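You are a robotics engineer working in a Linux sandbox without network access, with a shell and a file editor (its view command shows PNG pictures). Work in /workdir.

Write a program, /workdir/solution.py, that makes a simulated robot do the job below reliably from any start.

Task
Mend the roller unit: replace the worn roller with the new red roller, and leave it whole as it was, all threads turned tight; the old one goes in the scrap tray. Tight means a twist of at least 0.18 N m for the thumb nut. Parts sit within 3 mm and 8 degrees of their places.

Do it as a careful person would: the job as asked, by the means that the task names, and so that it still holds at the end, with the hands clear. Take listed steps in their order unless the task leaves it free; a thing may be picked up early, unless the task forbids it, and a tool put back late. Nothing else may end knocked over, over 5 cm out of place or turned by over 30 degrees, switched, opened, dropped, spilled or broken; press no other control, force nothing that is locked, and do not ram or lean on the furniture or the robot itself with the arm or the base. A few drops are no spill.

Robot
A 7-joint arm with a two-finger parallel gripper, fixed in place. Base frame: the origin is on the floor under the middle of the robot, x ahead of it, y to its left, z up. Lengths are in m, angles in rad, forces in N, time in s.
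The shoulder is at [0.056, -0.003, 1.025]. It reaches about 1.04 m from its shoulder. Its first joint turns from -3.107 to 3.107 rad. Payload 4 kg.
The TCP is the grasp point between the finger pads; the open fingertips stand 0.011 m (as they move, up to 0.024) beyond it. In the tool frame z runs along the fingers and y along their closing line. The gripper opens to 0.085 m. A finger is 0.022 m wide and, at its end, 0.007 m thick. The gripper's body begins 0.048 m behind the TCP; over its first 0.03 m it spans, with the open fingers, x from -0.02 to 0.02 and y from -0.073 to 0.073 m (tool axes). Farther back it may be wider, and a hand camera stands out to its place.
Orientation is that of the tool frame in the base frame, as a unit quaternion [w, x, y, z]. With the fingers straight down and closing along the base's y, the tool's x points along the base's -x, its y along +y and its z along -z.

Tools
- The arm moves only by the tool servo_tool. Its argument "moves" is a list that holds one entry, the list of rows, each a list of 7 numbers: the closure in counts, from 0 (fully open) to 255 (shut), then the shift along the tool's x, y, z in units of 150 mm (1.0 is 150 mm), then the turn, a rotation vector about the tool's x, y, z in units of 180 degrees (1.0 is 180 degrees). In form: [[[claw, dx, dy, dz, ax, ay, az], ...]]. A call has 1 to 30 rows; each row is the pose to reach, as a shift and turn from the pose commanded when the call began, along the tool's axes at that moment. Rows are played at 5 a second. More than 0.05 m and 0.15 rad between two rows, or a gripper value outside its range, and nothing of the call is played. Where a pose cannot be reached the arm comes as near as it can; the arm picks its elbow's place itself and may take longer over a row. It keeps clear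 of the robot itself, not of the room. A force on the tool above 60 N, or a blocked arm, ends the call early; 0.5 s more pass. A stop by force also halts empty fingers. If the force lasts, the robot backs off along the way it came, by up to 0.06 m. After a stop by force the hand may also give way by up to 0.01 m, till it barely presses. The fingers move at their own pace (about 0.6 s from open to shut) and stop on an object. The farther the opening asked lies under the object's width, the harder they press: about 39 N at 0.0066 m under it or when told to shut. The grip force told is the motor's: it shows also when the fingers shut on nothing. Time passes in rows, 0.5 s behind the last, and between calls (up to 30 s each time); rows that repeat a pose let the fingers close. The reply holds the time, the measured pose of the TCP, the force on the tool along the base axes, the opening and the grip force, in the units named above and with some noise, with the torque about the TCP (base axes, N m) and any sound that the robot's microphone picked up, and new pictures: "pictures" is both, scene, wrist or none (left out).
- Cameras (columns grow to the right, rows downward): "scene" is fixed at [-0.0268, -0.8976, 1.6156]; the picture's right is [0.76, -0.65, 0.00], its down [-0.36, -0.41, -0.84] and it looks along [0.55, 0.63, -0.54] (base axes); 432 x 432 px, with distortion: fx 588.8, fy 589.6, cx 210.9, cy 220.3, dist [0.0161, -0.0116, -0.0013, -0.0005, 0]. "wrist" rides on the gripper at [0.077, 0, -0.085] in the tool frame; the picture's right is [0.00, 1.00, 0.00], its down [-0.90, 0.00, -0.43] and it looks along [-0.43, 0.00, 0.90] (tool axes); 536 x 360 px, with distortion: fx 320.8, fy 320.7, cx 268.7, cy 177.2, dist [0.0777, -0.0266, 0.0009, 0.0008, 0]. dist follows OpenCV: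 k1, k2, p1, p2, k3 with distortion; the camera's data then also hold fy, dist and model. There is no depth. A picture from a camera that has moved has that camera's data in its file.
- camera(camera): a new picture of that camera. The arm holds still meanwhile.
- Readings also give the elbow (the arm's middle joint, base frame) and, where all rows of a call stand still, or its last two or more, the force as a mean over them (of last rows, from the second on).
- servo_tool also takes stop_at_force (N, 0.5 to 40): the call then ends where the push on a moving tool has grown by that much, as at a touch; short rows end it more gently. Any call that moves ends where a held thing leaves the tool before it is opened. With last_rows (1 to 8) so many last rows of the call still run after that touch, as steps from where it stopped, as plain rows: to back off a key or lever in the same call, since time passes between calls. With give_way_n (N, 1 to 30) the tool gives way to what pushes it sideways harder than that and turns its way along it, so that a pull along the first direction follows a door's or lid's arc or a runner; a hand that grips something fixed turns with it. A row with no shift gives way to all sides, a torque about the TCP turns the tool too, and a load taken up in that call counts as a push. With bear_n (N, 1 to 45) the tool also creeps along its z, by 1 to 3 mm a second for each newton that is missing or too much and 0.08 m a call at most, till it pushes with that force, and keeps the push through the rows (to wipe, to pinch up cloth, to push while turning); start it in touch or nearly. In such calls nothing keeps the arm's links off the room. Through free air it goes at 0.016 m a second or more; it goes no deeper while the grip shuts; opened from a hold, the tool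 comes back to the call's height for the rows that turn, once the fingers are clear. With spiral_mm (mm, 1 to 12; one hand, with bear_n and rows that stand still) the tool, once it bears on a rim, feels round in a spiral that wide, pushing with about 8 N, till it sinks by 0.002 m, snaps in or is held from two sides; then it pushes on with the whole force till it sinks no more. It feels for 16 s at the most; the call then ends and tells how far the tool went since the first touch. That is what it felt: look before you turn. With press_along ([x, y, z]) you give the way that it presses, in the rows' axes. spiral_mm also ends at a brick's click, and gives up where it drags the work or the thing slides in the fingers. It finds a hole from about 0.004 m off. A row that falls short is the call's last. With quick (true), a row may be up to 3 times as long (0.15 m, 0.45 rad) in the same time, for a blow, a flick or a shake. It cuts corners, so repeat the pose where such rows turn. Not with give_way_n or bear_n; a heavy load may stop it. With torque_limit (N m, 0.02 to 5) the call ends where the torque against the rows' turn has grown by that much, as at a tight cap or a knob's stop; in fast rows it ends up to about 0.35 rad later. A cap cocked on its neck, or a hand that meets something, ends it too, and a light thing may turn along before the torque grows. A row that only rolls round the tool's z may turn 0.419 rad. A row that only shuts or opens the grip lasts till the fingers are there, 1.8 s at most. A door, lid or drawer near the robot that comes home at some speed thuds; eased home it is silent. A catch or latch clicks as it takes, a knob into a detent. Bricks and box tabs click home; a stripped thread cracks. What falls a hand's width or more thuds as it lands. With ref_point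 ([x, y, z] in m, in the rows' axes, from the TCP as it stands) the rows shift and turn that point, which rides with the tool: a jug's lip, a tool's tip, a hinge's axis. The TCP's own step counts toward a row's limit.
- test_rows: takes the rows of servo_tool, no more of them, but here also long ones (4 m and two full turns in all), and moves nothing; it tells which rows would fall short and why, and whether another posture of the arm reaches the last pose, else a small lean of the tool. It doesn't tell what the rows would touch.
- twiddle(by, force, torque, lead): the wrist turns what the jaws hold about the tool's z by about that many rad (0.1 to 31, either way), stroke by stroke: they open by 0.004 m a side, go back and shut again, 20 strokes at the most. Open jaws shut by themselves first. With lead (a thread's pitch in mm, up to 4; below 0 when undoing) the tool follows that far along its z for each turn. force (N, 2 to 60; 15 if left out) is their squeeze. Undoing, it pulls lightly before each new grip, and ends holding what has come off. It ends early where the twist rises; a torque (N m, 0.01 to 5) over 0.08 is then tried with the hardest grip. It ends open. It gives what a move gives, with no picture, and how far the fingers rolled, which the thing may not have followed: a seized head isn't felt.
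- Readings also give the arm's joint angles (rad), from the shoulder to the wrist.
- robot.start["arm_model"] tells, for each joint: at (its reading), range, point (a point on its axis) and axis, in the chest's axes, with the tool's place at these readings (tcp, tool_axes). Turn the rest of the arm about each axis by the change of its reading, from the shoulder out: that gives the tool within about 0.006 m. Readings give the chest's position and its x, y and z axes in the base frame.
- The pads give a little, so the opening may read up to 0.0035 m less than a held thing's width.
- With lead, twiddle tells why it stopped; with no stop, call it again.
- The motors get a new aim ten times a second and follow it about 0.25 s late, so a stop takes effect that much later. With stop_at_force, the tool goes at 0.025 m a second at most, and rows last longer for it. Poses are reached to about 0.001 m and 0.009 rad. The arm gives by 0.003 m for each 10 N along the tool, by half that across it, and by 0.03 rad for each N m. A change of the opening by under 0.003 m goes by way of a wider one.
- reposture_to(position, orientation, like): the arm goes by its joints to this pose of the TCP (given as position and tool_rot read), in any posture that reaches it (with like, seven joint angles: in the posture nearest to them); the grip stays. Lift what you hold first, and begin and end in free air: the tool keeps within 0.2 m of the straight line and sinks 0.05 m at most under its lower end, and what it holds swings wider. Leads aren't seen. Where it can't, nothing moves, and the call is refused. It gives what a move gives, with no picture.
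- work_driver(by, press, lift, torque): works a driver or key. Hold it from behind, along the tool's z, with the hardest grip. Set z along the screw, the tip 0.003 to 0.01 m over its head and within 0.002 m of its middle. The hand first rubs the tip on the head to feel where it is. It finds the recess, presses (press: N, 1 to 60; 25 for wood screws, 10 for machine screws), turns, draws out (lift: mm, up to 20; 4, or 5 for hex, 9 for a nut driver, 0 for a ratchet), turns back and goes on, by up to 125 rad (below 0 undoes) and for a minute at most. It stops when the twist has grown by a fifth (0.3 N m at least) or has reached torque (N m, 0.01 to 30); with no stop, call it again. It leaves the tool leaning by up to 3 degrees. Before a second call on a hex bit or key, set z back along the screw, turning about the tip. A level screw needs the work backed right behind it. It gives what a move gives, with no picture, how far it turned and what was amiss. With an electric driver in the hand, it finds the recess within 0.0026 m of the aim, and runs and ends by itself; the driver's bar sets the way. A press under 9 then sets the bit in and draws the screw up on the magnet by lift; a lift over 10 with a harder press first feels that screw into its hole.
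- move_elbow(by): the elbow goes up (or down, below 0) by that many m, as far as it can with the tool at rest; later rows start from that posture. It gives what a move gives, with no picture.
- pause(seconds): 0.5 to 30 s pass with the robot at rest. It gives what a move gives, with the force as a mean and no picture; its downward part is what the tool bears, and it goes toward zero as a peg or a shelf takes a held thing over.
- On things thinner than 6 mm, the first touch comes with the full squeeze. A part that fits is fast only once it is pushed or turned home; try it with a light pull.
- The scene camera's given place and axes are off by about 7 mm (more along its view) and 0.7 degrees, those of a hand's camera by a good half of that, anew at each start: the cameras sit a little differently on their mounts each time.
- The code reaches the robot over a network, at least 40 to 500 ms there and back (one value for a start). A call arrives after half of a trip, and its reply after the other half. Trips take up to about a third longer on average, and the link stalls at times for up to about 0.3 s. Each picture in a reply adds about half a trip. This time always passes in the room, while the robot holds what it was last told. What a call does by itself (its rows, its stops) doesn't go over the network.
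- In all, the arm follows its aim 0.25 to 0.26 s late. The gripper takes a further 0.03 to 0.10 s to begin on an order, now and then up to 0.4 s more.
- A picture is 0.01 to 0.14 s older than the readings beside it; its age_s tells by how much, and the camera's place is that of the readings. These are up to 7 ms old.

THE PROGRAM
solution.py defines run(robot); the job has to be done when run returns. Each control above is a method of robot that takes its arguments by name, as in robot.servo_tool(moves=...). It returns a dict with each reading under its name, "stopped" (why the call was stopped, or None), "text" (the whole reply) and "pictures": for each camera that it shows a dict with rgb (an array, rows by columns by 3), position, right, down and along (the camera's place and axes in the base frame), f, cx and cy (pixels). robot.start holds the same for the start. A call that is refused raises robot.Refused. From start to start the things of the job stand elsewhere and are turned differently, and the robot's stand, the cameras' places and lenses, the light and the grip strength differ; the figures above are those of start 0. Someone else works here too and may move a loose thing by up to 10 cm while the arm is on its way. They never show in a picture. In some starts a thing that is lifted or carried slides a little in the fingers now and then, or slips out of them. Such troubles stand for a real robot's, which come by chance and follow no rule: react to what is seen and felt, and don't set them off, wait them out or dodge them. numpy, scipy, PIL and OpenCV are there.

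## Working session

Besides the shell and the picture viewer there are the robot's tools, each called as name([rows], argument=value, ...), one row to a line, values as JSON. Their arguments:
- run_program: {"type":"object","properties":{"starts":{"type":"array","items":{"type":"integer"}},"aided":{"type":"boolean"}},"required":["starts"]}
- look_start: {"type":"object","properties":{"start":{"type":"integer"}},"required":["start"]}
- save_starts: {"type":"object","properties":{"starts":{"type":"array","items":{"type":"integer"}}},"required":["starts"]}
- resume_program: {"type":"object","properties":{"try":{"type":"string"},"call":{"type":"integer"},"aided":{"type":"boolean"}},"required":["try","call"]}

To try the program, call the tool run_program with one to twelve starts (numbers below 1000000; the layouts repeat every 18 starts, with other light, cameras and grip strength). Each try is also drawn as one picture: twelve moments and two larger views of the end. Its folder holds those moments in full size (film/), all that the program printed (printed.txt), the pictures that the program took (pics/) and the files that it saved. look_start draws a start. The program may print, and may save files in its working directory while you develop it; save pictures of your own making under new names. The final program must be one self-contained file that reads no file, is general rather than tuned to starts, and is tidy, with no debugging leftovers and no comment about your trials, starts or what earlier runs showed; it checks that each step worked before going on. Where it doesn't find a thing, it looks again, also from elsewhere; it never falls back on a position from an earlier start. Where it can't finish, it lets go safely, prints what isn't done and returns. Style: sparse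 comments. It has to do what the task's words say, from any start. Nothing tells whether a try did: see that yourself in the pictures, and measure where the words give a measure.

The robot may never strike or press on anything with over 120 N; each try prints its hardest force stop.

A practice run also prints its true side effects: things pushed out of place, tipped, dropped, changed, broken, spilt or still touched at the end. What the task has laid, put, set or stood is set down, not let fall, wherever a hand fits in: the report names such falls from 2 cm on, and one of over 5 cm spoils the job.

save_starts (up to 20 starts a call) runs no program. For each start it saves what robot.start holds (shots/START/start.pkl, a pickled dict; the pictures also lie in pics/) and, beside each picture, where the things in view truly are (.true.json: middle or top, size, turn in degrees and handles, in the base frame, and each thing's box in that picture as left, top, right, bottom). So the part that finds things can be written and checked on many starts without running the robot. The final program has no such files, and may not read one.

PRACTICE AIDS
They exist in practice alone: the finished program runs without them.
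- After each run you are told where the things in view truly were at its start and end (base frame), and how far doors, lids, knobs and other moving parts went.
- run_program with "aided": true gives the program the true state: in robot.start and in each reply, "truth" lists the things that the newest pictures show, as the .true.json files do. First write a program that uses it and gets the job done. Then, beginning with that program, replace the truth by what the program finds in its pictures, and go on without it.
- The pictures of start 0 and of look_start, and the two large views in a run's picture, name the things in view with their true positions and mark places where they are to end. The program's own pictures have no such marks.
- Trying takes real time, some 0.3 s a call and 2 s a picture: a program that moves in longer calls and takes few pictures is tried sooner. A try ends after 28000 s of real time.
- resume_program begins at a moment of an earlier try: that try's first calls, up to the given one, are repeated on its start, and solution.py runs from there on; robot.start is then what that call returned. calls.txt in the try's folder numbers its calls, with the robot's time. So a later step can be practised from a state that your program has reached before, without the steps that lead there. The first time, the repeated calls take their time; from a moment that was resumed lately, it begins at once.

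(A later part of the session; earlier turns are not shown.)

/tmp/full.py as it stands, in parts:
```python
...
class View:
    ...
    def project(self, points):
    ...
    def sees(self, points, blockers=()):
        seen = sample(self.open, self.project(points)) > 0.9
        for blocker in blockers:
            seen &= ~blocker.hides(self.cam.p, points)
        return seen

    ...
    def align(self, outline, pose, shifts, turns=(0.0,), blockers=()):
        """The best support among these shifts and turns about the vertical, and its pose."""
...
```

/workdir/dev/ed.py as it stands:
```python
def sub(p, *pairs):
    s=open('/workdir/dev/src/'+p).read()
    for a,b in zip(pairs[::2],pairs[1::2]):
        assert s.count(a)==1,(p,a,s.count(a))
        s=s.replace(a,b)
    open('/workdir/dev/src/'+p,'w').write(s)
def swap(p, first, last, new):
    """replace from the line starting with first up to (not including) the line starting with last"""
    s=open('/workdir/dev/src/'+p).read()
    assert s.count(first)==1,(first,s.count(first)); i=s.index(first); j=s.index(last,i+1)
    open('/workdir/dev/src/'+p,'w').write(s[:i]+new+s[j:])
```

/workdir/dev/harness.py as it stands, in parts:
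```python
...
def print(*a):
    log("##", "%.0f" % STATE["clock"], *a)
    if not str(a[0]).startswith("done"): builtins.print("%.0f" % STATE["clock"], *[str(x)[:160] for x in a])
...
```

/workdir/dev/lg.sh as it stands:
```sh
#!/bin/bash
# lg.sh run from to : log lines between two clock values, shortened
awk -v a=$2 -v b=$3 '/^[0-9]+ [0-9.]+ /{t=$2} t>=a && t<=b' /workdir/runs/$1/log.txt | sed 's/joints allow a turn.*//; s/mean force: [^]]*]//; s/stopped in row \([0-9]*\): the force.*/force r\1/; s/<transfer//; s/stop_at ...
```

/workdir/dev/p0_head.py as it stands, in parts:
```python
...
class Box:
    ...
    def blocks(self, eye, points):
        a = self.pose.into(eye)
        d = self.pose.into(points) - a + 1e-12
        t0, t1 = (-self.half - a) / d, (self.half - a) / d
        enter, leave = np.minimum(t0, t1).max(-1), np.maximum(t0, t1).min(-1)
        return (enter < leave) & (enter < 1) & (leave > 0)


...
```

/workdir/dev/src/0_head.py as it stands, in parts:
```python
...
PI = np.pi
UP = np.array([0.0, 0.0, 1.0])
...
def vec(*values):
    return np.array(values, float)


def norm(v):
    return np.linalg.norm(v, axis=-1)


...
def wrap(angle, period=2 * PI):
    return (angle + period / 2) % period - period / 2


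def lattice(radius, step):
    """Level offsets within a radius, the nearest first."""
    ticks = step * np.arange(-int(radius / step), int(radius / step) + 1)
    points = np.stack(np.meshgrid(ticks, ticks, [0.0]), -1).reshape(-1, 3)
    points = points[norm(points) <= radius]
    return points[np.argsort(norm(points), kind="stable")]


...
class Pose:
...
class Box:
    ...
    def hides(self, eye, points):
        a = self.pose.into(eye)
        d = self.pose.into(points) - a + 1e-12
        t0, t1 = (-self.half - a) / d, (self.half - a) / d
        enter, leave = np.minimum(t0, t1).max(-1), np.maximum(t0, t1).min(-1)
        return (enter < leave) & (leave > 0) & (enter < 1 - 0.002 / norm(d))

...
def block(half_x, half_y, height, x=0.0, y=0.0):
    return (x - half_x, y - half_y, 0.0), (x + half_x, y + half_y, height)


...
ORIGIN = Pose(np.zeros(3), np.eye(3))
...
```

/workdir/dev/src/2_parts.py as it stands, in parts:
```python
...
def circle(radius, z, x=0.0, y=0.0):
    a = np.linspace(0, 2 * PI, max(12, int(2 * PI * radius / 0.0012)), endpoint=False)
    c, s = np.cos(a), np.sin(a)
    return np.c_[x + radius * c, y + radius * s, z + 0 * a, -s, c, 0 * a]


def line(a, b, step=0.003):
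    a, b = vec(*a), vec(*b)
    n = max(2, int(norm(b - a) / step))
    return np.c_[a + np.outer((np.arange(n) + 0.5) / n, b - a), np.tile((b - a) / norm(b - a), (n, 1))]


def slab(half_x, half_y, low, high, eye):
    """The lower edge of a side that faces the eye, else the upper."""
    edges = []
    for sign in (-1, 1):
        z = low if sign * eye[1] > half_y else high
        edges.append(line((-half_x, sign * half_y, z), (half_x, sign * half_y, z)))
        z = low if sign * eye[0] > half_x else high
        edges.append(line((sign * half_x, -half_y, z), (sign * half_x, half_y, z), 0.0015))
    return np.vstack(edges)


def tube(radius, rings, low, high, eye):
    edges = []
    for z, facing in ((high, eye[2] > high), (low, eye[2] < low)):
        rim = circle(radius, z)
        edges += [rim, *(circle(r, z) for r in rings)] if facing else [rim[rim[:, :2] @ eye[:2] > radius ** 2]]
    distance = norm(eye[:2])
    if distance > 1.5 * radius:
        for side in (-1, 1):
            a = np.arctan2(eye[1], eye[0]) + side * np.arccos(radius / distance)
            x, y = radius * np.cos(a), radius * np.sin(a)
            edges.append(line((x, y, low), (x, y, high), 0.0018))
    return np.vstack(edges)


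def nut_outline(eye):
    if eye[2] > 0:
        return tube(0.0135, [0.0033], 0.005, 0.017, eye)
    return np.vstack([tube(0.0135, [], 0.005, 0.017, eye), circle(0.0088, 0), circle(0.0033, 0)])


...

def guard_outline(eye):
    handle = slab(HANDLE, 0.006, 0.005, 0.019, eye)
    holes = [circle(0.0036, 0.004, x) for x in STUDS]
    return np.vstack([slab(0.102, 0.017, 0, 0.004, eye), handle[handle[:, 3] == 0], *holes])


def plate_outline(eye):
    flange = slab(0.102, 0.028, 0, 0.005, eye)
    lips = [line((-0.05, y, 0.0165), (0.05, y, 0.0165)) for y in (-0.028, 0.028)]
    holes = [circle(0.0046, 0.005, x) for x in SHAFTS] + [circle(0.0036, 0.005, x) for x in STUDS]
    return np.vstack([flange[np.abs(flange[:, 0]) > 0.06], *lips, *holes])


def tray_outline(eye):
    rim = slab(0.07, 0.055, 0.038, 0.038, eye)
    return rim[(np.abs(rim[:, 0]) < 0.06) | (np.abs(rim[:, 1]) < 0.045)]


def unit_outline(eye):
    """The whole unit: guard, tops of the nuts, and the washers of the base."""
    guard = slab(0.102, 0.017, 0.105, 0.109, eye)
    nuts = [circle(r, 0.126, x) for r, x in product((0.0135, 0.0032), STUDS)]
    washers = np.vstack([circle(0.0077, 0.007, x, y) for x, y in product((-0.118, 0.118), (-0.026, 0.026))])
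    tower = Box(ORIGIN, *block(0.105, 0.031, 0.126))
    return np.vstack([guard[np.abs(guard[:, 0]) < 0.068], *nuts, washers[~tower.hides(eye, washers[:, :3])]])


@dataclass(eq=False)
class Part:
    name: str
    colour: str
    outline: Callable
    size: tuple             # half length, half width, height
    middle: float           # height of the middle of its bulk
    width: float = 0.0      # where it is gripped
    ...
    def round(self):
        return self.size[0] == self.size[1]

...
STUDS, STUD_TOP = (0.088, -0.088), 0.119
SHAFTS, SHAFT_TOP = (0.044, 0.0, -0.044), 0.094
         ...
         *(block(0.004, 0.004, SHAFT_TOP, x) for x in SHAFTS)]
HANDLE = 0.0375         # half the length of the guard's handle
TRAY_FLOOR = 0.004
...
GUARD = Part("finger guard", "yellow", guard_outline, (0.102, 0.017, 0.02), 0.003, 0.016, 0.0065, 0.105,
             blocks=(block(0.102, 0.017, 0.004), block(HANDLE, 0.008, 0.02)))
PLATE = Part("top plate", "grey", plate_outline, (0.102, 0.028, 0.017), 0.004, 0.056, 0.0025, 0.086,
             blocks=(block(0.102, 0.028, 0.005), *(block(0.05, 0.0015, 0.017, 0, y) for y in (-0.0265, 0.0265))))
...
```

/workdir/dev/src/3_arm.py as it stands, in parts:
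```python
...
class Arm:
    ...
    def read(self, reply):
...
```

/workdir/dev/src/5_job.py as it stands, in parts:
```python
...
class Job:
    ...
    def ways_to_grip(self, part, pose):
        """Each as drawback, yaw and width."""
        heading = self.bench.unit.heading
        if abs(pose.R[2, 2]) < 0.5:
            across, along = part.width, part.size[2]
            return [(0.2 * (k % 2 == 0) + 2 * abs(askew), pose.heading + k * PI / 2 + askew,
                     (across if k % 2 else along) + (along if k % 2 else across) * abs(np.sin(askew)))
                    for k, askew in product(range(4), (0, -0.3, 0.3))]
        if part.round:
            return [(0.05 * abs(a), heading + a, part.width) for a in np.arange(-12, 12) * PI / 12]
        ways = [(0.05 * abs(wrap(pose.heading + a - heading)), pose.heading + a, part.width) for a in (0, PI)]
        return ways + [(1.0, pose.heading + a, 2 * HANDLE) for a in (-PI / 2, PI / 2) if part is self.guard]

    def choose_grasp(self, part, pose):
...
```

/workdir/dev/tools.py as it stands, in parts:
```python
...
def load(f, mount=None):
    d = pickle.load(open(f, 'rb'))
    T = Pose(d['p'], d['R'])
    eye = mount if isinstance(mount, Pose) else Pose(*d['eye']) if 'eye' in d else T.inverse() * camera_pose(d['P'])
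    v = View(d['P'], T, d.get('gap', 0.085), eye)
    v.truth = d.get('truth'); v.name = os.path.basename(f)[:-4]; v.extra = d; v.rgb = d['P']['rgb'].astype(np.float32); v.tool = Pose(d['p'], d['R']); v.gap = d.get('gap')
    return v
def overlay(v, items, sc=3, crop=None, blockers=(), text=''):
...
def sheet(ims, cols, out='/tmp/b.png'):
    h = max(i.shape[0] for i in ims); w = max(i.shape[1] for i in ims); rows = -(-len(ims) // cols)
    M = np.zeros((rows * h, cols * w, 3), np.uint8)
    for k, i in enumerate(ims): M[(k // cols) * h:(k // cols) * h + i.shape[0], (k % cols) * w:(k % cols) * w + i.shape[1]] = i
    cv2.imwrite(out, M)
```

```bash
cd /workdir; dev/lg.sh 009_start0 1365 1528 200 | grep -v -e PIC -e wind_back | cut -c1-190 | head -40
```

```text
525 1374.9 fingers<see_loose<locate 2  [0.5261, -0.2894, 0.9421] yaw 1.568 tilt 0.004 F [-0.2, 0.0, -0.6] Mz[ -0.02] gap 0.0403 0.2   
526 1377.5 travel<see_loose<locate 9  [0.4521, -0.271, 0.819] yaw 1.568 tilt 0.003 F [-0.4, 0.6, 0.0] Mz[ 0.03] gap 0.0403 0.1  
527 1378.4 look<see_loose<locate 1  [0.4525, -0.2709, 0.8199] yaw 1.568 tilt 0.004 F [-0.1, 0.1, -0.5] Mz[ -0.04] gap 0.0403 0.0   
     ev see_loose right thumb nut 0.81 [ 0.4547 -0.2707  0.7401] h 0.000 up 1.00
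     ev sightings right thumb nut 0.81 [ 0.4547 -0.2707  0.7401] h 0.000 up 1.00
     ev sightings right thumb nut 0.47 [ 0.4543 -0.2682  0.7571] h 0.001 up -1.00
     ev sightings right thumb nut 0.50 [ 0.4547 -0.2816  0.7401] h 0.000 up 1.00
     ev sightings right thumb nut 0.40 [ 0.4551 -0.2837  0.7536] h -3.119 up -0.00
     ev sightings right thumb nut 0.40 [ 0.4392 -0.278   0.7536] h 1.899 up -0.00
     ev sightings right thumb nut 0.38 [ 0.4593 -0.2606  0.7536] h -0.371 up 0.00
528 1384.6 feel<close_on<pick 13 {'saf': 6} [0.4559, -0.2717, 0.7693] yaw 1.576 tilt 0.004 F [-0.7, 0.3, 0.2] Mz[ 0.04] gap 0.0403 0.1  
529 1385.5 settle<close_on<pick 1  [0.4544, -0.2697, 0.7682] yaw 1.578 tilt 0.003 F [0.1, 0.1, 1.0] Mz[ -0.02] gap 0.0403 0.1  
530 1386.4 settle<close_on<pick 1  [0.4549, -0.2716, 0.768] yaw 1.578 tilt 0.006 F [0.2, -0.3, 0.4] Mz[ 0.01] gap 0.0403 0.0  
531 1387.3 settle<close_on<pick 1  [0.4556, -0.2706, 0.769] yaw 1.568 tilt 0.003 F [-0.3, -1.0, 0.6] Mz[ -0.01] gap 0.0403 0.0  
532 1388.6 fingers<close_on<pick 2  [0.4557, -0.2706, 0.769] yaw 1.568 tilt 0.003 F [0.1, 0.1, -0.5] Mz[ 0.0] gap 0.027 38.4   
533 1390.5 feel<lift<pick 6 {'saf': 8} [0.4572, -0.2704, 0.7887] yaw 1.568 tilt 0.004 F [1.3, 0.6, 0.5] Mz[ 0.02] gap 0.027 39.3  
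534 1396.2 travel<insert 24  [0.651, -0.2446, 0.8866] yaw -2.339 tilt 0.002 F [0.2, 0.0, 0.0] Mz[ -0.01] gap 0.027 38.8  
535 1398.5 travel<insert 8  [0.7098, -0.2404, 0.8959] yaw -1.588 tilt 0.002 F [-0.5, 0.0, 0.4] Mz[ -0.03] gap 0.027 39.1  
536 1399.4 look<gauge<insert 1  [0.7097, -0.2404, 0.8962] yaw -1.588 tilt 0.002 F [-0.1, 0.2, -0.1] Mz[ 0.03] gap 0.027 38.9   
     ev gauge right thumb nut 0.83 [ 0.71   -0.2408  0.8672] h -1.588 up 1.00
537 1400.5 settle<insert 1  [0.7102, -0.2379, 0.8931] yaw -1.588 tilt 0.002 F [0.6, -0.6, -0.1] Mz[ 0.0] gap 0.027 38.9  
538 1401.4 settle<insert 1  [0.7096, -0.2374, 0.893] yaw -1.588 tilt 0.002 F [0.5, -0.2, 0.3] Mz[ -0.01] gap 0.027 38.0  
539 1402.2 settle<insert 1  [0.7102, -0.238, 0.8916] yaw -1.588 tilt 0.002 F [-0.6, 0.3, 0.0] Mz[ 0.02] gap 0.027 38.3  
540 1405.9 feel<insert 12 {'saf': 5} [0.71, -0.2375, 0.8837] yaw -1.586 tilt 0.006 F [1.7, -0.5, -0.3] Mz[ 0.0] gap 0.0269 38.6 STOP force r12
541 1412.3 roll<screw_on<insert 10 {'bear_n': 5, 'torque_limit': 0.25} [0.7098, -0.2384, 0.8831] yaw 0.902 tilt 0.002 F [-0.3, 1.4, 3.7] Mz[ -0.02] gap 0.0269 39.3  
542 1414.8 feel<nut_comes_away<screw_on<insert 10 {'saf': 6} [0.7099, -0.2384, 0.8831] yaw 0.902 tilt 0.006 F [0.1, -0.4, -0.5] Mz[ 0.03] gap 0.0269 39.0 STOP force r9
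545 1425.3 roll<screw_on<insert 11 {'torque_limit': 0.12} [0.7102, -0.2381, 0.8823] yaw 0.889 tilt 0.002 F [-2.8, 1.8, 0.6] Mz[ 0.03] gap 0.0262 11.4  
548 1435.8 roll<screw_on<insert 11 {'torque_limit': 0.12} [0.71, -0.238, 0.8824] yaw 0.896 tilt 0.004 F [-0.2, -0.2, 1.1] Mz[ -0.03] gap 0.0268 14.5  
551 1446.2 roll<screw_on<insert 11 {'torque_limit': 0.12} [0.7101, -0.2379, 0.8812] yaw 0.898 tilt 0.004 F [-2.3, -1.0, 0.4] Mz[ 0.02] gap 0.0268 14.0  
554 1456.7 roll<screw_on<insert 11 {'torque_limit': 0.12} [0.7097, -0.2384, 0.8801] yaw 0.889 tilt 0.000 F [-2.3, -1.5, -0.4] Mz[ -0.02] gap 0.0268 13.4  
557 1466.9 roll<screw_on<insert 11 {'torque_limit': 0.12} [0.7096, -0.2385, 0.8814] yaw 0.892 tilt 0.004 F [-2.6, -0.6, 2.1] Mz[ 0.01] gap 0.0269 14.6  
560 1477.2 roll<screw_on<insert 11 {'torque_limit': 0.12} [0.7093, -0.2387, 0.8787] yaw 0.887 tilt 0.002 F [-4.4, -2.5, -0.1] Mz[ 0.02] gap 0.0268 13.5  
563 1488.1 roll<screw_on<insert 11 {'torque_limit': 0.12} [0.7097, -0.238, 0.8795] yaw 0.884 tilt 0.004 F [3.6, -3.7, 0.5] Mz[ 0.03] gap 0.0269 14.0  
566 1499.1 roll<screw_on<insert 11 {'torque_limit': 0.12} [0.7101, -0.2381, 0.878] yaw 0.893 tilt 0.003 F [-4.2, 3.0, -0.4] Mz[ 0.0] gap 0.0266 14.2  
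569 1509.9 roll<screw_on<insert 11 {'torque_limit': 0.12} [0.7098, -0.238, 0.8778] yaw 0.891 tilt 0.003 F [-3.5, 0.2, 1.6] Mz[ 0.04] gap 0.0265 14.0  
572 1517.1 roll<screw_on<insert 11 {'torque_limit': 0.12} [0.71, -0.238, 0.877] yaw -1.714 tilt 0.000 F [0.4, 0.1, 0.7] Mz[ -0.07] gap 0.0266 14.2 STOP stopped in row 3: the torque grew by t
573 1518.4 fingers<screw_on<insert 2  [0.71, -0.2381, 0.8771] yaw -1.712 tilt 0.003 F [0.6, -0.9, -0.1] Mz[ 0.0] gap 0.0408 0.1   
574 1524.1 travel<see_on_studs<locate 24  [0.7107, -0.2382, 0.9075] yaw 2.106 tilt 0.004 F [0.1, 0.3, -0.1] Mz[ -0.01] gap 0.0408 0.0  
575 1526.0 travel<see_on_studs<locate 6  [0.71, -0.238, 0.9134] yaw 1.578 tilt 0.004 F [0.0, 0.3, -0.1] Mz[ 0.01] gap 0.0408 0.1  
576 1526.9 look<see_on_studs<locate 1  [0.71, -0.2381, 0.9133] yaw 1.579 tilt 0.004 F [0.1, -0.1, -0.3] Mz[ -0.03] gap 0.0408 0.0   
```

```bash
cd /workdir; ls runs/009_start0/*.pkl | tail -14; ls runs/009_start0 | grep -v pkl; python3 - <<'E'
exec(open('/workdir/dev/tools.py').read())
fs=sorted(glob.glob('runs/009_start0/*.pkl'))[-12:]
vs=[load(f) for f in fs]
sheet([overlay(v,[],sc=1) for v in vs],3)
for t in vs[-1].truth: print(t['name'],t.get('centre'),t.get('yaw'),t.get('tilt'))
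E
```

```text
runs/009_start0/075_see_loose.pkl
runs/009_start0/076_gauge.pkl
runs/009_start0/077_see_on_studs.pkl
runs/009_start0/078_see_loose.pkl
runs/009_start0/079_lookouts.pkl
runs/009_start0/080_see_loose.pkl
runs/009_start0/081_gauge.pkl
runs/009_start0/082_see_on_studs.pkl
runs/009_start0/083_see_loose.pkl
runs/009_start0/084_gauge.pkl
runs/009_start0/085_see_on_studs.pkl
runs/009_start0/086_gauge.pkl
runs/009_start0/087_see_on_studs.pkl
runs/009_start0/088_gauge.pkl
calls.txt
film
film.png
log.txt
pics
printed.txt
solution.py
red roller [0.71, -0.106, 0.791] -24.0 0
knurled roller [0.71, -0.15, 0.791] -90.0 0
guide roller [0.71, -0.194, 0.791] -90.0 0
top plate [0.71, -0.15, 0.834] -90.0 0
finger guard [0.71, -0.151, 0.855] -90.0 0
spacer sleeve [0.709, -0.062, 0.838] -89.0 0
thumb nut [0.709, -0.062, 0.88] 78.0 180
thumb nut [0.71, -0.238, 0.857] 118.0 0
worn roller [0.617, 0.112, 0.769] 19.0 0
unit scrap None -71.0 None
scrap tray [0.617, 0.114, 0.759] -71.0 0
roller unit leaflet [0.969, -0.122, 0.873] -87.0 0
```

View /tmp/b.png

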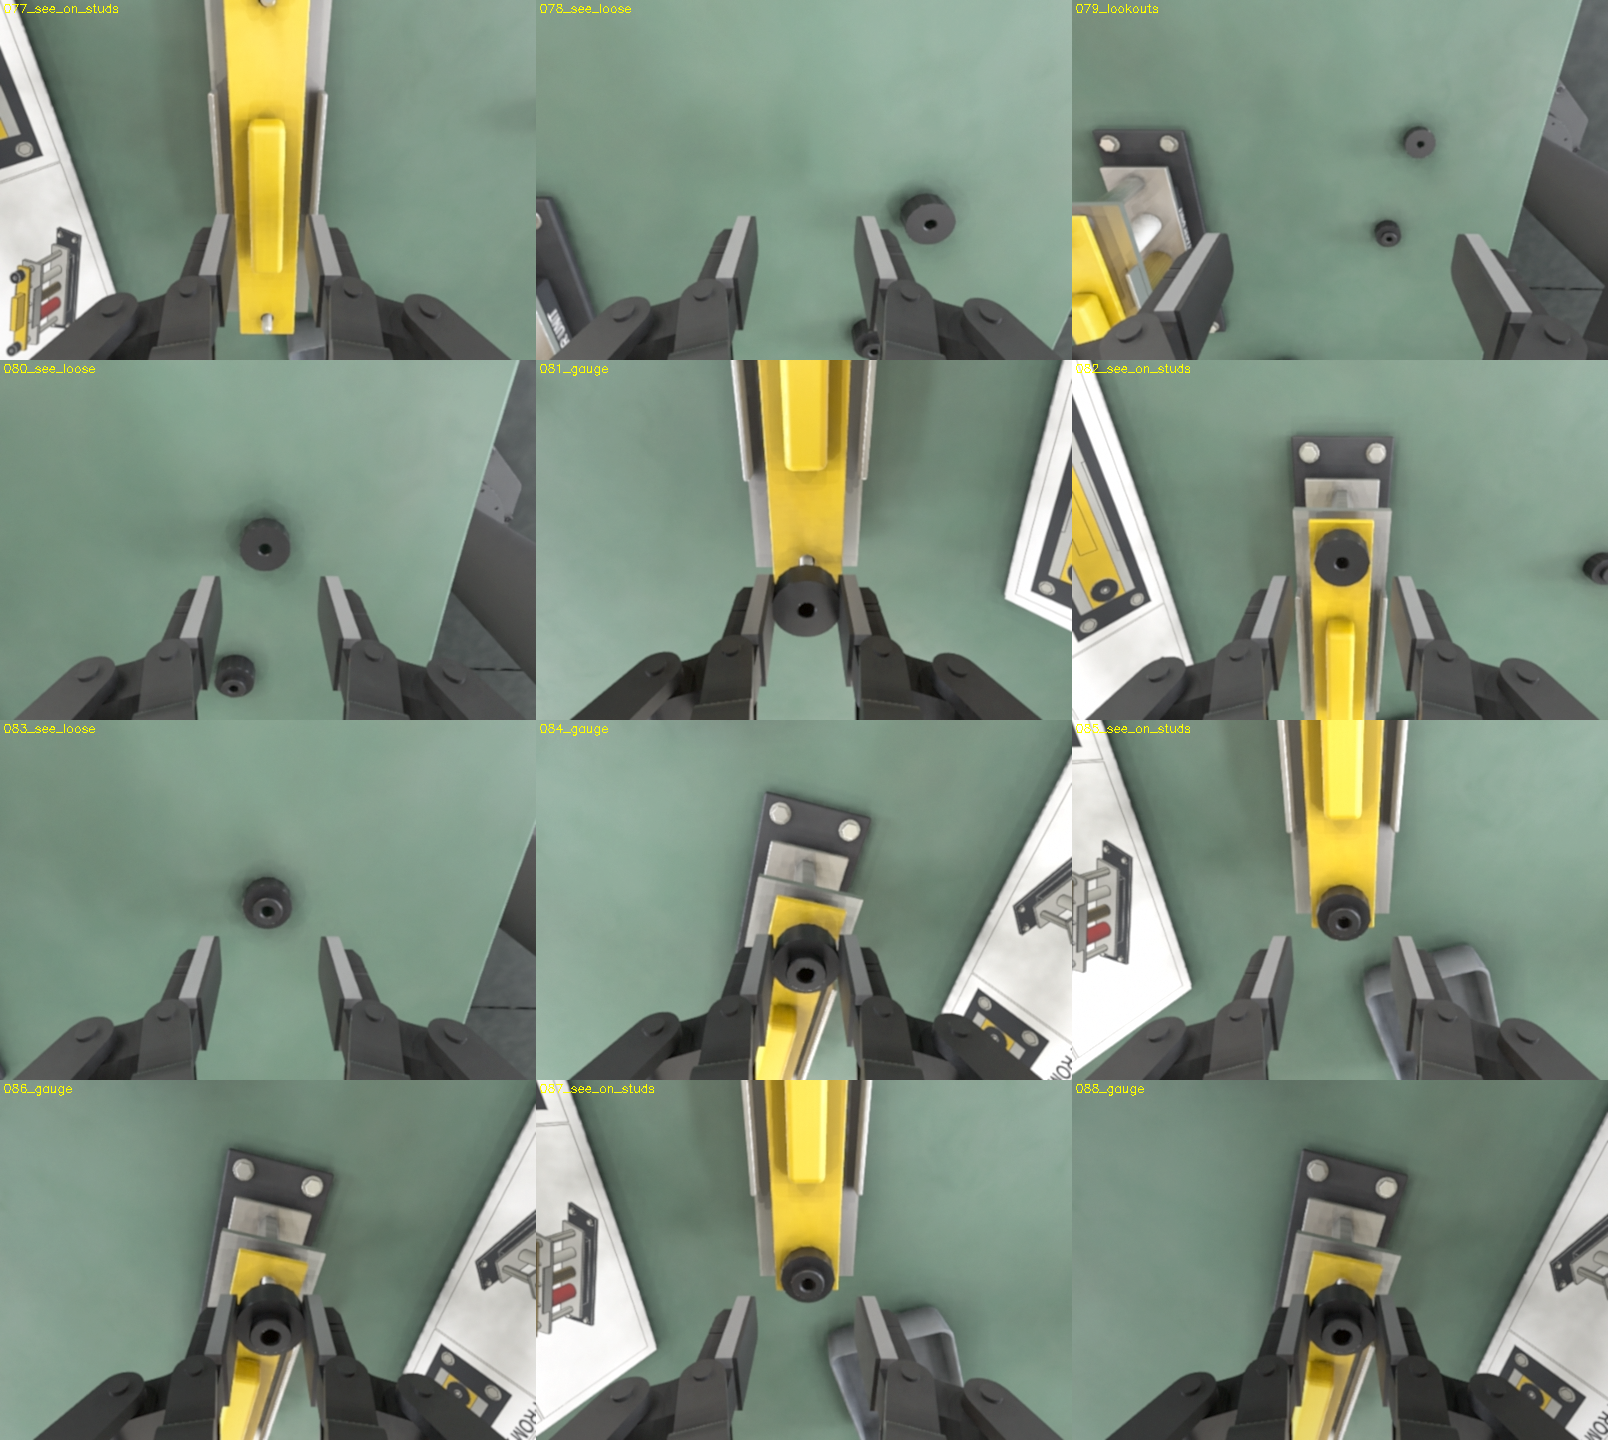

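```bash
cd /workdir; dev/lg.sh 009_start0 250 440 150 | grep -e " ev " -e PIC | cut -c1-100 | awk '/PIC/{print $1,$2;n=0;next} n++<4' | head -70; grep -A4 "PIC 083" runs/009_start0/log.txt | cut -c1-100
```

```text
PIC 012_lookouts
     ev sightings left thumb nut 0.66 [0.5736 0.0658 0.7576] h 1.929 up 0.00
     ev sightings left thumb nut 0.68 [0.5648 0.0921 0.7576] h 1.888 up 0.00
     ev sightings left thumb nut 0.64 [0.5869 0.0927 0.7576] h -1.407 up -0.00
     ev sightings left thumb nut 0.68 [0.5573 0.1138 0.7576] h 1.899 up 0.00
PIC 013_see_loose
     ev see_loose left thumb nut 0.47 [0.558  0.1141 0.7576] h 1.861 up 0.00
     ev sightings left thumb nut 0.55 [0.5556 0.1207 0.7576] h 1.923 up 0.00
     ev sightings left thumb nut 0.62 [0.5746 0.1335 0.7576] h -1.238 up 0.00
     ev sightings left thumb nut 0.31 [0.5607 0.1054 0.7576] h 1.856 up -0.00
PIC 014_see_loose
     ev see_loose left thumb nut 0.00 [0.5719 0.1273 0.7576] h -1.217 up 0.00
     ev sightings left thumb nut 0.32 [0.5696 0.146  0.7576] h -1.368 up 0.00
     ev sightings left thumb nut 0.33 [0.5481 0.1412 0.7576] h 1.774 up -0.00
     ev sightings left thumb nut 0.39 [0.553  0.1276 0.7576] h 1.830 up -0.00
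PIC 015_see_loose
     ev see_loose left thumb nut 0.43 [0.5567 0.115  0.7576] h 1.882 up -0.00
     ev sightings left thumb nut 0.56 [0.5566 0.124  0.7576] h 1.853 up -0.00
     ev sightings left thumb nut 0.51 [0.5525 0.1308 0.7576] h 1.978 up -0.00
PIC 016_see_loose
     ev see_loose left thumb nut 0.00 [0.5609 0.0883 0.7576] h 1.881 up -0.00
     ev sightings left thumb nut 0.37 [0.5795 0.1156 0.7576] h -1.168 up 0.00
     ev sightings left thumb nut 0.38 [0.5593 0.1071 0.7576] h 1.970 up -0.00
PIC 017_lookouts
     ev sightings left thumb nut 0.73 [0.618  0.0378 0.7576] h -2.821 up 0.00
     ev sightings left thumb nut 0.73 [0.6111 0.0587 0.7576] h 0.321 up -0.00
     ev sightings left thumb nut 0.82 [0.6242 0.0631 0.7576] h 0.325 up -0.00
     ev sightings left thumb nut 0.75 [0.6161 0.0605 0.7576] h 0.327 up -0.00
PIC 018_see_loose
     ev see_loose left thumb nut 0.00 [0.6349 0.0614 0.7576] h 0.311 up -0.00
     ev sightings left thumb nut 0.49 [0.6507 0.0481 0.7576] h -2.383 up -0.00
     ev sightings left thumb nut 0.39 [0.6388 0.0415 0.7576] h -2.609 up 0.00
     ev sightings left thumb nut 0.37 [0.658  0.0503 0.7576] h -2.684 up -0.00
PIC 019_see_loose
     ev see_loose left thumb nut 0.00 [0.6467 0.042  0.7576] h -2.352 up -0.00
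     ev sightings left thumb nut 0.41 [0.6332 0.0451 0.7576] h -2.510 up -0.00
     ev sightings left thumb nut 0.39 [0.6704 0.0527 0.7576] h -2.508 up 0.00
     ev sightings left thumb nut 0.43 [0.6483 0.0503 0.7576] h -2.510 up -0.00
PIC 020_see_loose
     ev see_loose left thumb nut 0.00 [0.6411 0.0396 0.7576] h -2.715 up 0.00
     ev sightings left thumb nut 0.44 [0.6502 0.0461 0.7576] h -2.574 up -0.00
     ev sightings left thumb nut 0.39 [0.6409 0.043  0.7576] h -2.623 up -0.00
PIC 021_lookouts
     ev sightings left thumb nut 0.38 [0.3328 0.0228 0.7536] h 2.956 up 0.00
     ev sightings left thumb nut 0.39 [0.3368 0.0444 0.7536] h -0.183 up -0.00
     ev sightings left thumb nut 0.72 [ 0.481  -0.1646  0.7401] h -0.187 up 1.00
     ev sightings left thumb nut 0.72 [ 0.4768 -0.167   0.7571] h 0.053 up -1.00
PIC 022_see_loose
     ev see_loose left thumb nut 0.78 [ 0.4766 -0.1689  0.7401] h -0.451 up 1.00
     ev sightings left thumb nut 0.77 [ 0.4766 -0.1689  0.7401] h 0.258 up 1.00
     ev sightings left thumb nut 0.75 [ 0.4764 -0.1665  0.7571] h 0.102 up -1.00
     ev sightings left thumb nut 0.49 [ 0.4767 -0.1758  0.7401] h -0.000 up 1.00
   PIC 083_see_loose red roller [0.71, -0.106, 0.791] y-24.0 t0; top plate [0.71, -0.15, 0.834] y-90
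     ev see_loose left thumb nut 0.70 [ 0.4766 -0.169   0.7401] h -0.159 up 1.00
579 1535.4 feel<close_on<pick<transfer 13 {'stop_at_force': 6} [0.4775, -0.1694, 0.7689] yaw 1.571 t
580 1536.3 settle<close_on<pick<transfer 1  [0.4766, -0.1686, 0.7681] yaw 1.571 tilt 0.003 j7 -1.45 
581 1537.6 fingers<close_on<pick<transfer 2  [0.4762, -0.1688, 0.7681] yaw 1.571 tilt 0.006 j7 -1.45
```

```bash
cd /workdir; python3 - <<'E'
exec(open('/workdir/dev/tools.py').read())
ims=[]
for n in ('080_see_loose','083_see_loose','084_gauge','085_see_on_studs','082_see_on_studs','081_gauge'):
    v=load('runs/009_start0/%s.pkl'%n)
    ts=[t for t in v.truth if t['name']=='thumb nut']
    t=min(ts,key=lambda t:norm(vec(*t['centre'])-v.tool.p))
    c=vec(*t['centre']); print(n,t['centre'],t['tilt'],t.get('size'))
    im=overlay(v,[],sc=5,crop=(c,50))
    im=np.clip((im/255.)**0.6*300,0,255).astype(np.uint8)
    ims.append(im)
sheet(ims,3)
E
```

```text
080_see_loose [0.455, -0.271, 0.748] 0 [0.028, 0.027, 0.017]
083_see_loose [0.477, -0.167, 0.748] 180 [0.028, 0.027, 0.017]
084_gauge [0.71, -0.062, 0.875] 180 [0.028, 0.027, 0.017]
085_see_on_studs [0.709, -0.062, 0.857] 180 [0.028, 0.027, 0.017]
082_see_on_studs [0.71, -0.238, 0.857] 0 [0.028, 0.027, 0.017]
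081_gauge [0.71, -0.24, 0.876] 1 [0.028, 0.027, 0.017]
```

View /tmp/b.png

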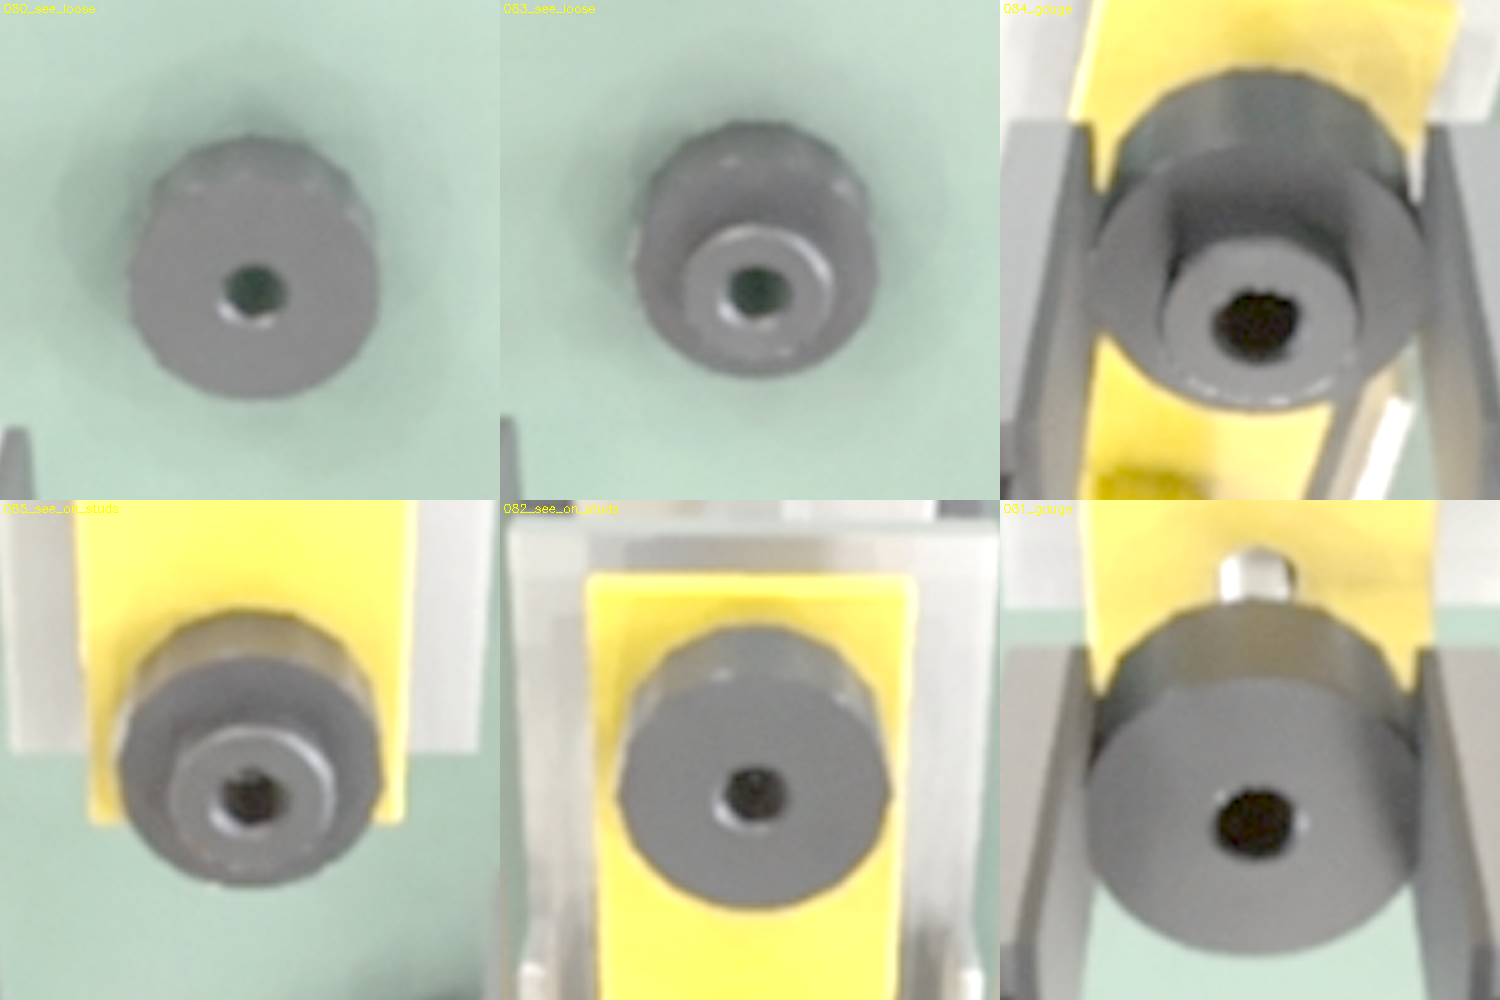

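```bash
cd /workdir; cat > dev/drops.py <<'E'
exec(open('/workdir/dev/tools.py').read())
EYE12=Pose(*pickle.load(open(sorted(glob.glob('/workdir/runs/009_start12/*.pkl'))[-1],'rb'))['eye'])
def drop(n): return [load(f,EYE12) for f in sorted(glob.glob('/workdir/runs/%03d_start12/d*.pkl'%n))]
E
python3 - <<'E'
exec(open('/workdir/dev/drops.py').read())
ims=[]
for n,name,k in ((11,'top plate',1),(16,'finger guard',1),(18,'finger guard',1),(17,'finger guard',1)):
    v=drop(n)[k]; t=[t for t in v.truth if t['name']==name][0]; print(n,t)
    im=overlay(v,[],sc=3); u=(v.project(vec(*t['centre']))*3).astype(int)
    im=cv2.copyMakeBorder(im,600,600,600,600,0)[u[1]+600-250:u[1]+600+250,u[0]+600-450:u[0]+600+450]; ims.append(im)
sheet(ims,2)
E
grep -E "lift<pick" runs/009_start12/log.txt | sed 's/.*\] yaw/yaw/' | cut -c1-110 | head -8
```

```text
11 {'name': 'top plate', 'centre': [0.564, -0.095, 0.748], 'size': [0.204, 0.056, 0.017], 'yaw': -70.0, 'tilt': 180, 'foot_top_z': [0.74, 0.757]}
16 {'name': 'finger guard', 'centre': [0.555, -0.08, 0.752], 'size': [0.204, 0.034, 0.02], 'yaw': -108.0, 'tilt': 119, 'foot_top_z': [0.732, 0.772]}
18 {'name': 'finger guard', 'centre': [0.571, -0.101, 0.75], 'size': [0.204, 0.034, 0.02], 'yaw': -86.0, 'tilt': 180, 'foot_top_z': [0.74, 0.76]}
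17 {'name': 'finger guard', 'centre': [0.642, -0.1, 0.851], 'size': [0.204, 0.034, 0.02], 'yaw': -90.0, 'tilt': 63, 'foot_top_z': [0.831, 0.87]}
yaw -1.257 tilt 0.007 j7 1.45 F [-0.3, 0.3, 0.3] M [0.0, 0.0, -0.05] gap 0.0268 40.1  joints allow a turn abou
yaw -1.540 tilt 0.006 j7 1.52 F [0.4, -0.6, 0.0] M [-0.01, 0.02, 0.0] gap 0.0267 40.0  joints allow a turn abo
yaw 1.572 tilt 0.003 j7 -1.50 F [0.4, -0.3, -0.1] M [-0.02, 0.02, -0.04] gap 0.0162 39.3  joints allow a turn 
yaw 1.574 tilt 0.008 j7 -1.64 F [0.5, -0.3, 1.2] M [-0.01, -0.04, 0.0] gap 0.0152 39.5  joints allow a turn ab
yaw 1.572 tilt 0.000 j7 -1.34 F [-0.2, 0.4, 0.2] M [-0.01, -0.01, 0.03] gap 0.0154 39.6  joints allow a turn a
yaw 1.574 tilt 0.004 j7 -1.47 F [-0.2, -0.3, -1.4] M [0.0, -0.03, -0.02] gap 0.0563 40.1  joints allow a turn 
yaw 1.576 tilt 0.006 j7 -1.54 F [-0.2, -0.1, 0.1] M [0.02, 0.02, 0.01] gap 0.0172 40.0  joints allow a turn ab
yaw 1.571 tilt 0.004 j7 -1.54 F [1.1, 0.1, 0.3] M [0.0, 0.02, -0.06] gap 0.0312 39.4  joints allow a turn abou
```

View /tmp/b.png

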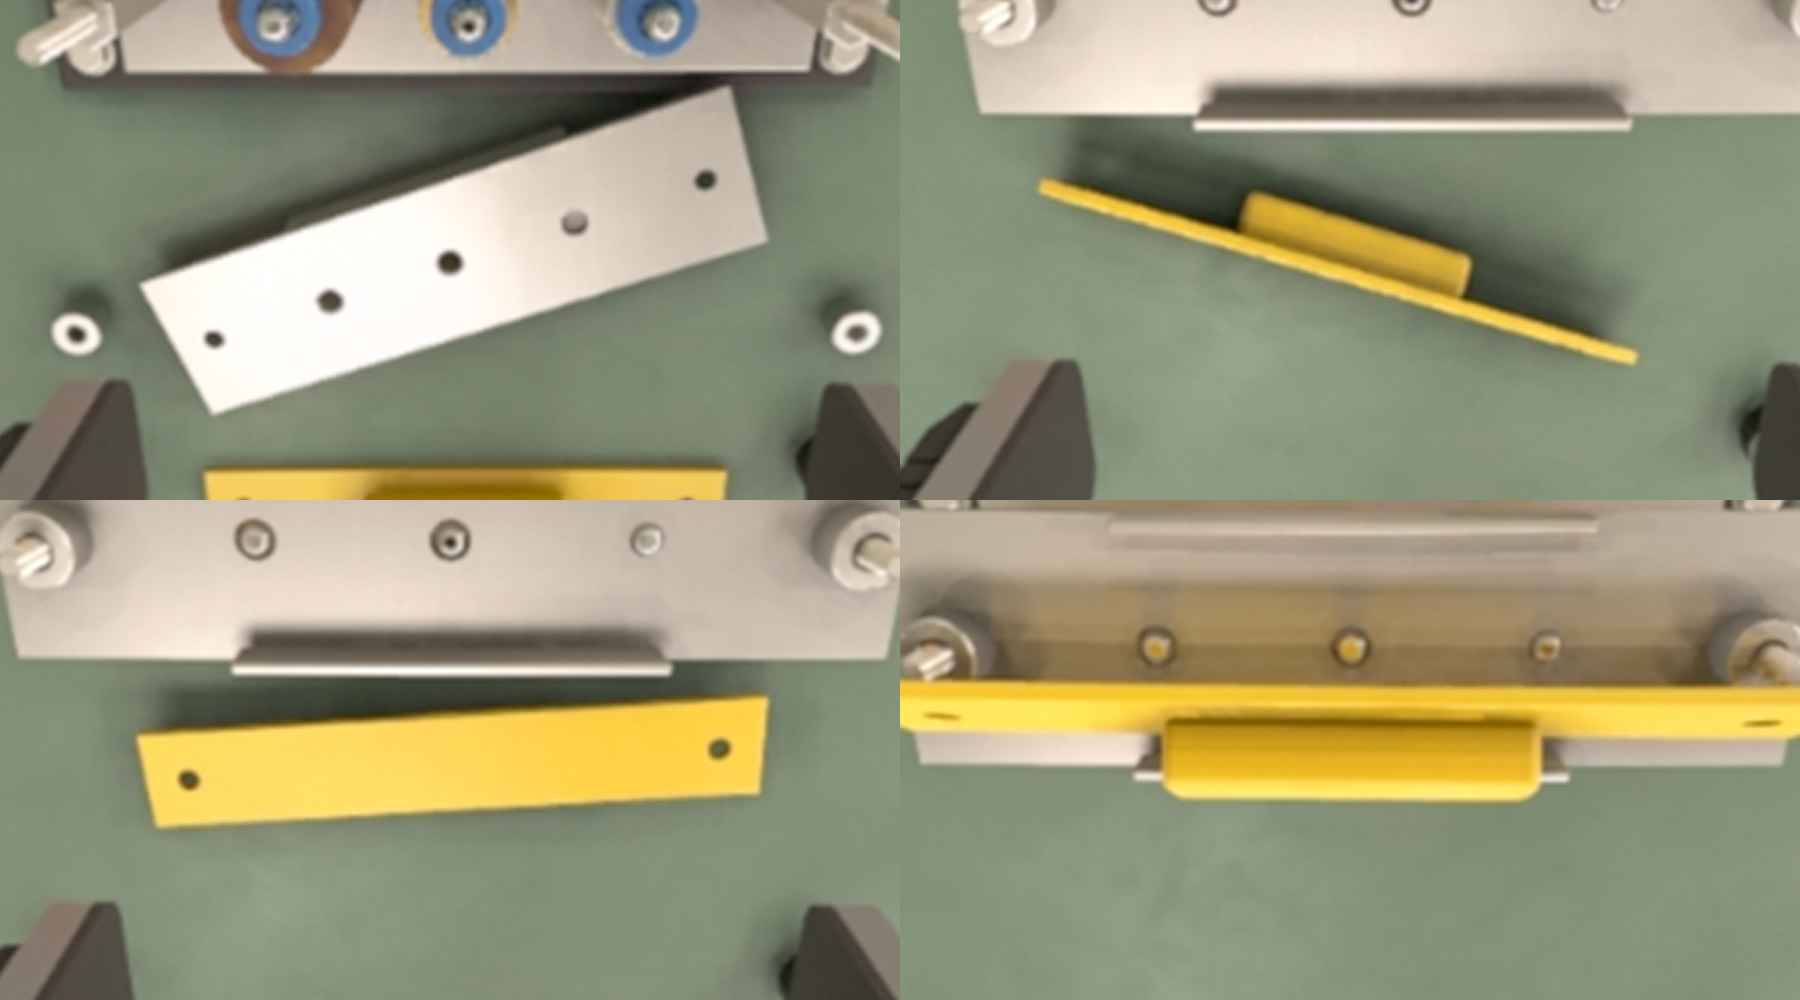

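```bash
cd /workdir; cp -r dev/src dev/src_v1; python3 - <<'E'
exec(open('/workdir/dev/ed.py').read())
swap('2_parts.py','def slab(','def tube(','''def silhouette(corners, eye):
    """The edges of a box at which a face that the eye sees meets one that it does not."""
    corners, edges = np.array(corners), []
    facing = np.array([eye < corners[0], eye > corners[1]])
    for axis, i, j in product(np.flatnonzero(corners[1] - corners[0] > 0.008), (0, 1), (0, 1)):
        u, v = (axis + 1) % 3, (axis + 2) % 3
        if facing[i, u] != facing[j, v]:
            ends = corners.copy()
            ends[:, u], ends[:, v] = corners[i, u], corners[j, v]
            edges.append(line(*ends, 0.0015 if axis else 0.003))
    return np.vstack(edges)


def unhidden(edges, blocks, eye):
    edges = np.vstack(edges)
    return edges[~np.any([Box(ORIGIN, *corners).hides(eye, edges[:, :3]) for corners in blocks], axis=0)]


''')
swap('2_parts.py','def guard_outline(','@dataclass(eq=False)','''def guard_outline(eye):
    flange, handle = GUARD.blocks
    edges = [silhouette(flange, eye), *(circle(0.0036, 0.004 * (eye[2] > 0), x) for x in STUDS)]
    if eye[2] > 1.5 * abs(eye[1]):
        # From above, only the bevelled ends of the handle stand out from the flange.
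        ends = [(x, 0.02) for side in (-1, 1) for x in side * (vec(0.0373, 0.0403) if side * eye[0] > 0.04 else vec(0.039))]
        edges += [line((x, -0.006, z), (x, 0.006, z), 0.0015) for x, z in ends]
    else:
        rim = silhouette(((-0.0395, -0.0075, 0.004), (0.0395, 0.0075, 0.0195)), eye)
        edges.append(rim[rim[:, 2] > 0.006])
    return unhidden(edges, [flange, block(0.036, 0.006, 0.018)], eye)


def plate_outline(eye):
    flange, face = silhouette(PLATE.blocks[0], eye), 0.005 * (eye[2] > 0)
    lips = [line((-0.05, y, 0.0165), (0.05, y, 0.0165)) for y in (-0.028, 0.028)]
    holes = [circle(0.0046, face, x) for x in SHAFTS] + [circle(0.0036, face, x) for x in STUDS]
    return unhidden([flange[(np.abs(flange[:, 0]) > 0.06) | (eye[2] < 0)], *lips, *holes], PLATE.blocks, eye)


def tray_outline(eye):
    rim = silhouette(((-0.07, -0.055, 0.038), (0.07, 0.055, 0.038)), eye)
    return rim[(np.abs(rim[:, 0]) < 0.06) | (np.abs(rim[:, 1]) < 0.045)]


def unit_outline(eye):
    """The whole unit: guard, tops of the nuts, and the washers of the base."""
    guard = silhouette(((-0.102, -0.017, 0.105), (0.102, 0.017, 0.109)), eye)
    nuts = [circle(r, 0.126, x) for r, x in product((0.0135, 0.0032), STUDS)]
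    washers = [circle(0.0077, 0.007, x, y) for x, y in product((-0.118, 0.118), (-0.026, 0.026))]
    return np.vstack([guard[np.abs(guard[:, 0]) < 0.068], *nuts, unhidden(washers, [block(0.105, 0.031, 0.126)], eye)])


''')
sub('2_parts.py','circle(0.0088, 0), circle(0.0033, 0)])','circle(HUB, 0), circle(0.0033, 0)])',
 "HANDLE = 0.0375         # half the length of the guard's handle","HUB = 0.0078            # the radius of a thumb nut's hub",
 'block(HANDLE, 0.008, 0.02)','block(0.04, 0.008, 0.02)')
sub('5_job.py','''        ways = [(0.05 * abs(wrap(pose.heading + a - heading)), pose.heading + a, part.width) for a in (0, PI)]
        return ways + [(1.0, pose.heading + a, 2 * HANDLE) for a in (-PI / 2, PI / 2) if part is self.guard]
''','''        return [(0.05 * abs(wrap(pose.heading + a - heading)), pose.heading + a, part.width) for a in (0, PI)]
''')
E
cat > dev/v1.py <<'E'
# hub ring statistics on all real nut pictures
exec(open('/workdir/dev/tools.py').read())
rows=[]
for f in sorted(glob.glob('/workdir/runs/00[89]_*/*.pkl')):
    if not any(k in f for k in ('see_loose','lookouts','see_on_studs','gauge')): continue
    d=pickle.load(open(f,'rb'))
    ts=[t for t in d['truth'] or [] if t['name']=='thumb nut' and (t['tilt']<5 or t['tilt']>175)]
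    if not ts: continue
    v=load(f)
    for t in ts:
        c=vec(*t['centre'])
        if not v.sees(c+UP*.0085+circle(.009,0)[:,:3]).all() or norm(c-v.cam.p)>.34: continue
        pose=Pose(c-UP*.0085,np.eye(3))
        s,pose=v.align(nut_outline,pose,lattice(.003,.0005))
        if s<.5: continue
        r=[v.align(lambda e:circle(R,.017),pose,lattice(.003,.0004))[0] for R in (.007,.0074,.0078,.0082,.0086)]
        rows.append((t['tilt']>90,norm(c-v.cam.p),s,*r,f))
for k in (True,False):
    A=np.array([r[1:-1] for r in rows if r[0]==k]); print(k,len(A)); print(np.round(np.percentile(A,[0,10,50,90,99,100],axis=0),2))
for r in sorted([r for r in rows if not r[0]],key=lambda r:-r[5])[:6]+sorted([r for r in rows if r[0]],key=lambda r:r[5])[:6]: print(r[0],np.round(r[1:-1],2),r[-1][14:])
E
python3 dev/v1.py
```

```text
True 17
[[0.14 0.53 0.55 0.57 0.57 0.56 0.57]
 [0.17 0.74 0.59 0.65 0.62 0.69 0.6 ]
 [0.18 0.77 0.65 0.73 0.83 0.77 0.68]
 [0.19 0.8  0.7  0.79 0.86 0.83 0.82]
 [0.24 0.82 0.74 0.8  0.87 0.87 0.83]
 [0.25 0.82 0.74 0.8  0.87 0.87 0.83]]
False 153
[[0.13 0.75 0.12 0.12 0.08 0.04 0.03]
 [0.16 0.8  0.19 0.15 0.1  0.06 0.05]
 [0.18 0.88 0.25 0.2  0.17 0.15 0.14]
 [0.33 0.91 0.3  0.27 0.24 0.27 0.27]
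 [0.34 0.93 0.34 0.34 0.31 0.32 0.33]
 [0.34 0.94 0.46 0.44 0.42 0.34 0.35]]
False [0.17 0.83 0.46 0.44 0.42 0.34 0.33] 009_start14/012_see_loose.pkl
False [0.31 0.77 0.32 0.32 0.32 0.33 0.35] 009_start0/079_lookouts.pkl
False [0.29 0.83 0.27 0.27 0.3  0.31 0.32] 009_start7/063_lookouts.pkl
False [0.29 0.87 0.32 0.27 0.28 0.28 0.31] 009_start7/062_lookouts.pkl
False [0.13 0.82 0.34 0.36 0.28 0.29 0.27] 008_start3/060_gauge.pkl
False [0.17 0.82 0.28 0.27 0.28 0.28 0.23] 008_start5/047_see_loose.pkl
True [0.21 0.76 0.55 0.57 0.57 0.61 0.6 ] 009_start0/040_see_loose.pkl
True [0.14 0.53 0.74 0.66 0.59 0.56 0.57] 009_start0/084_gauge.pkl
True [0.17 0.82 0.64 0.64 0.64 0.8  0.81] 009_start0/087_see_on_studs.pkl
True [0.17 0.8  0.59 0.66 0.69 0.8  0.83] 009_start0/085_see_on_studs.pkl
True [0.18 0.81 0.69 0.72 0.8  0.86 0.83] 009_start0/083_see_loose.pkl
True [0.18 0.79 0.71 0.71 0.81 0.87 0.77] 009_start0/022_see_loose.pkl
```

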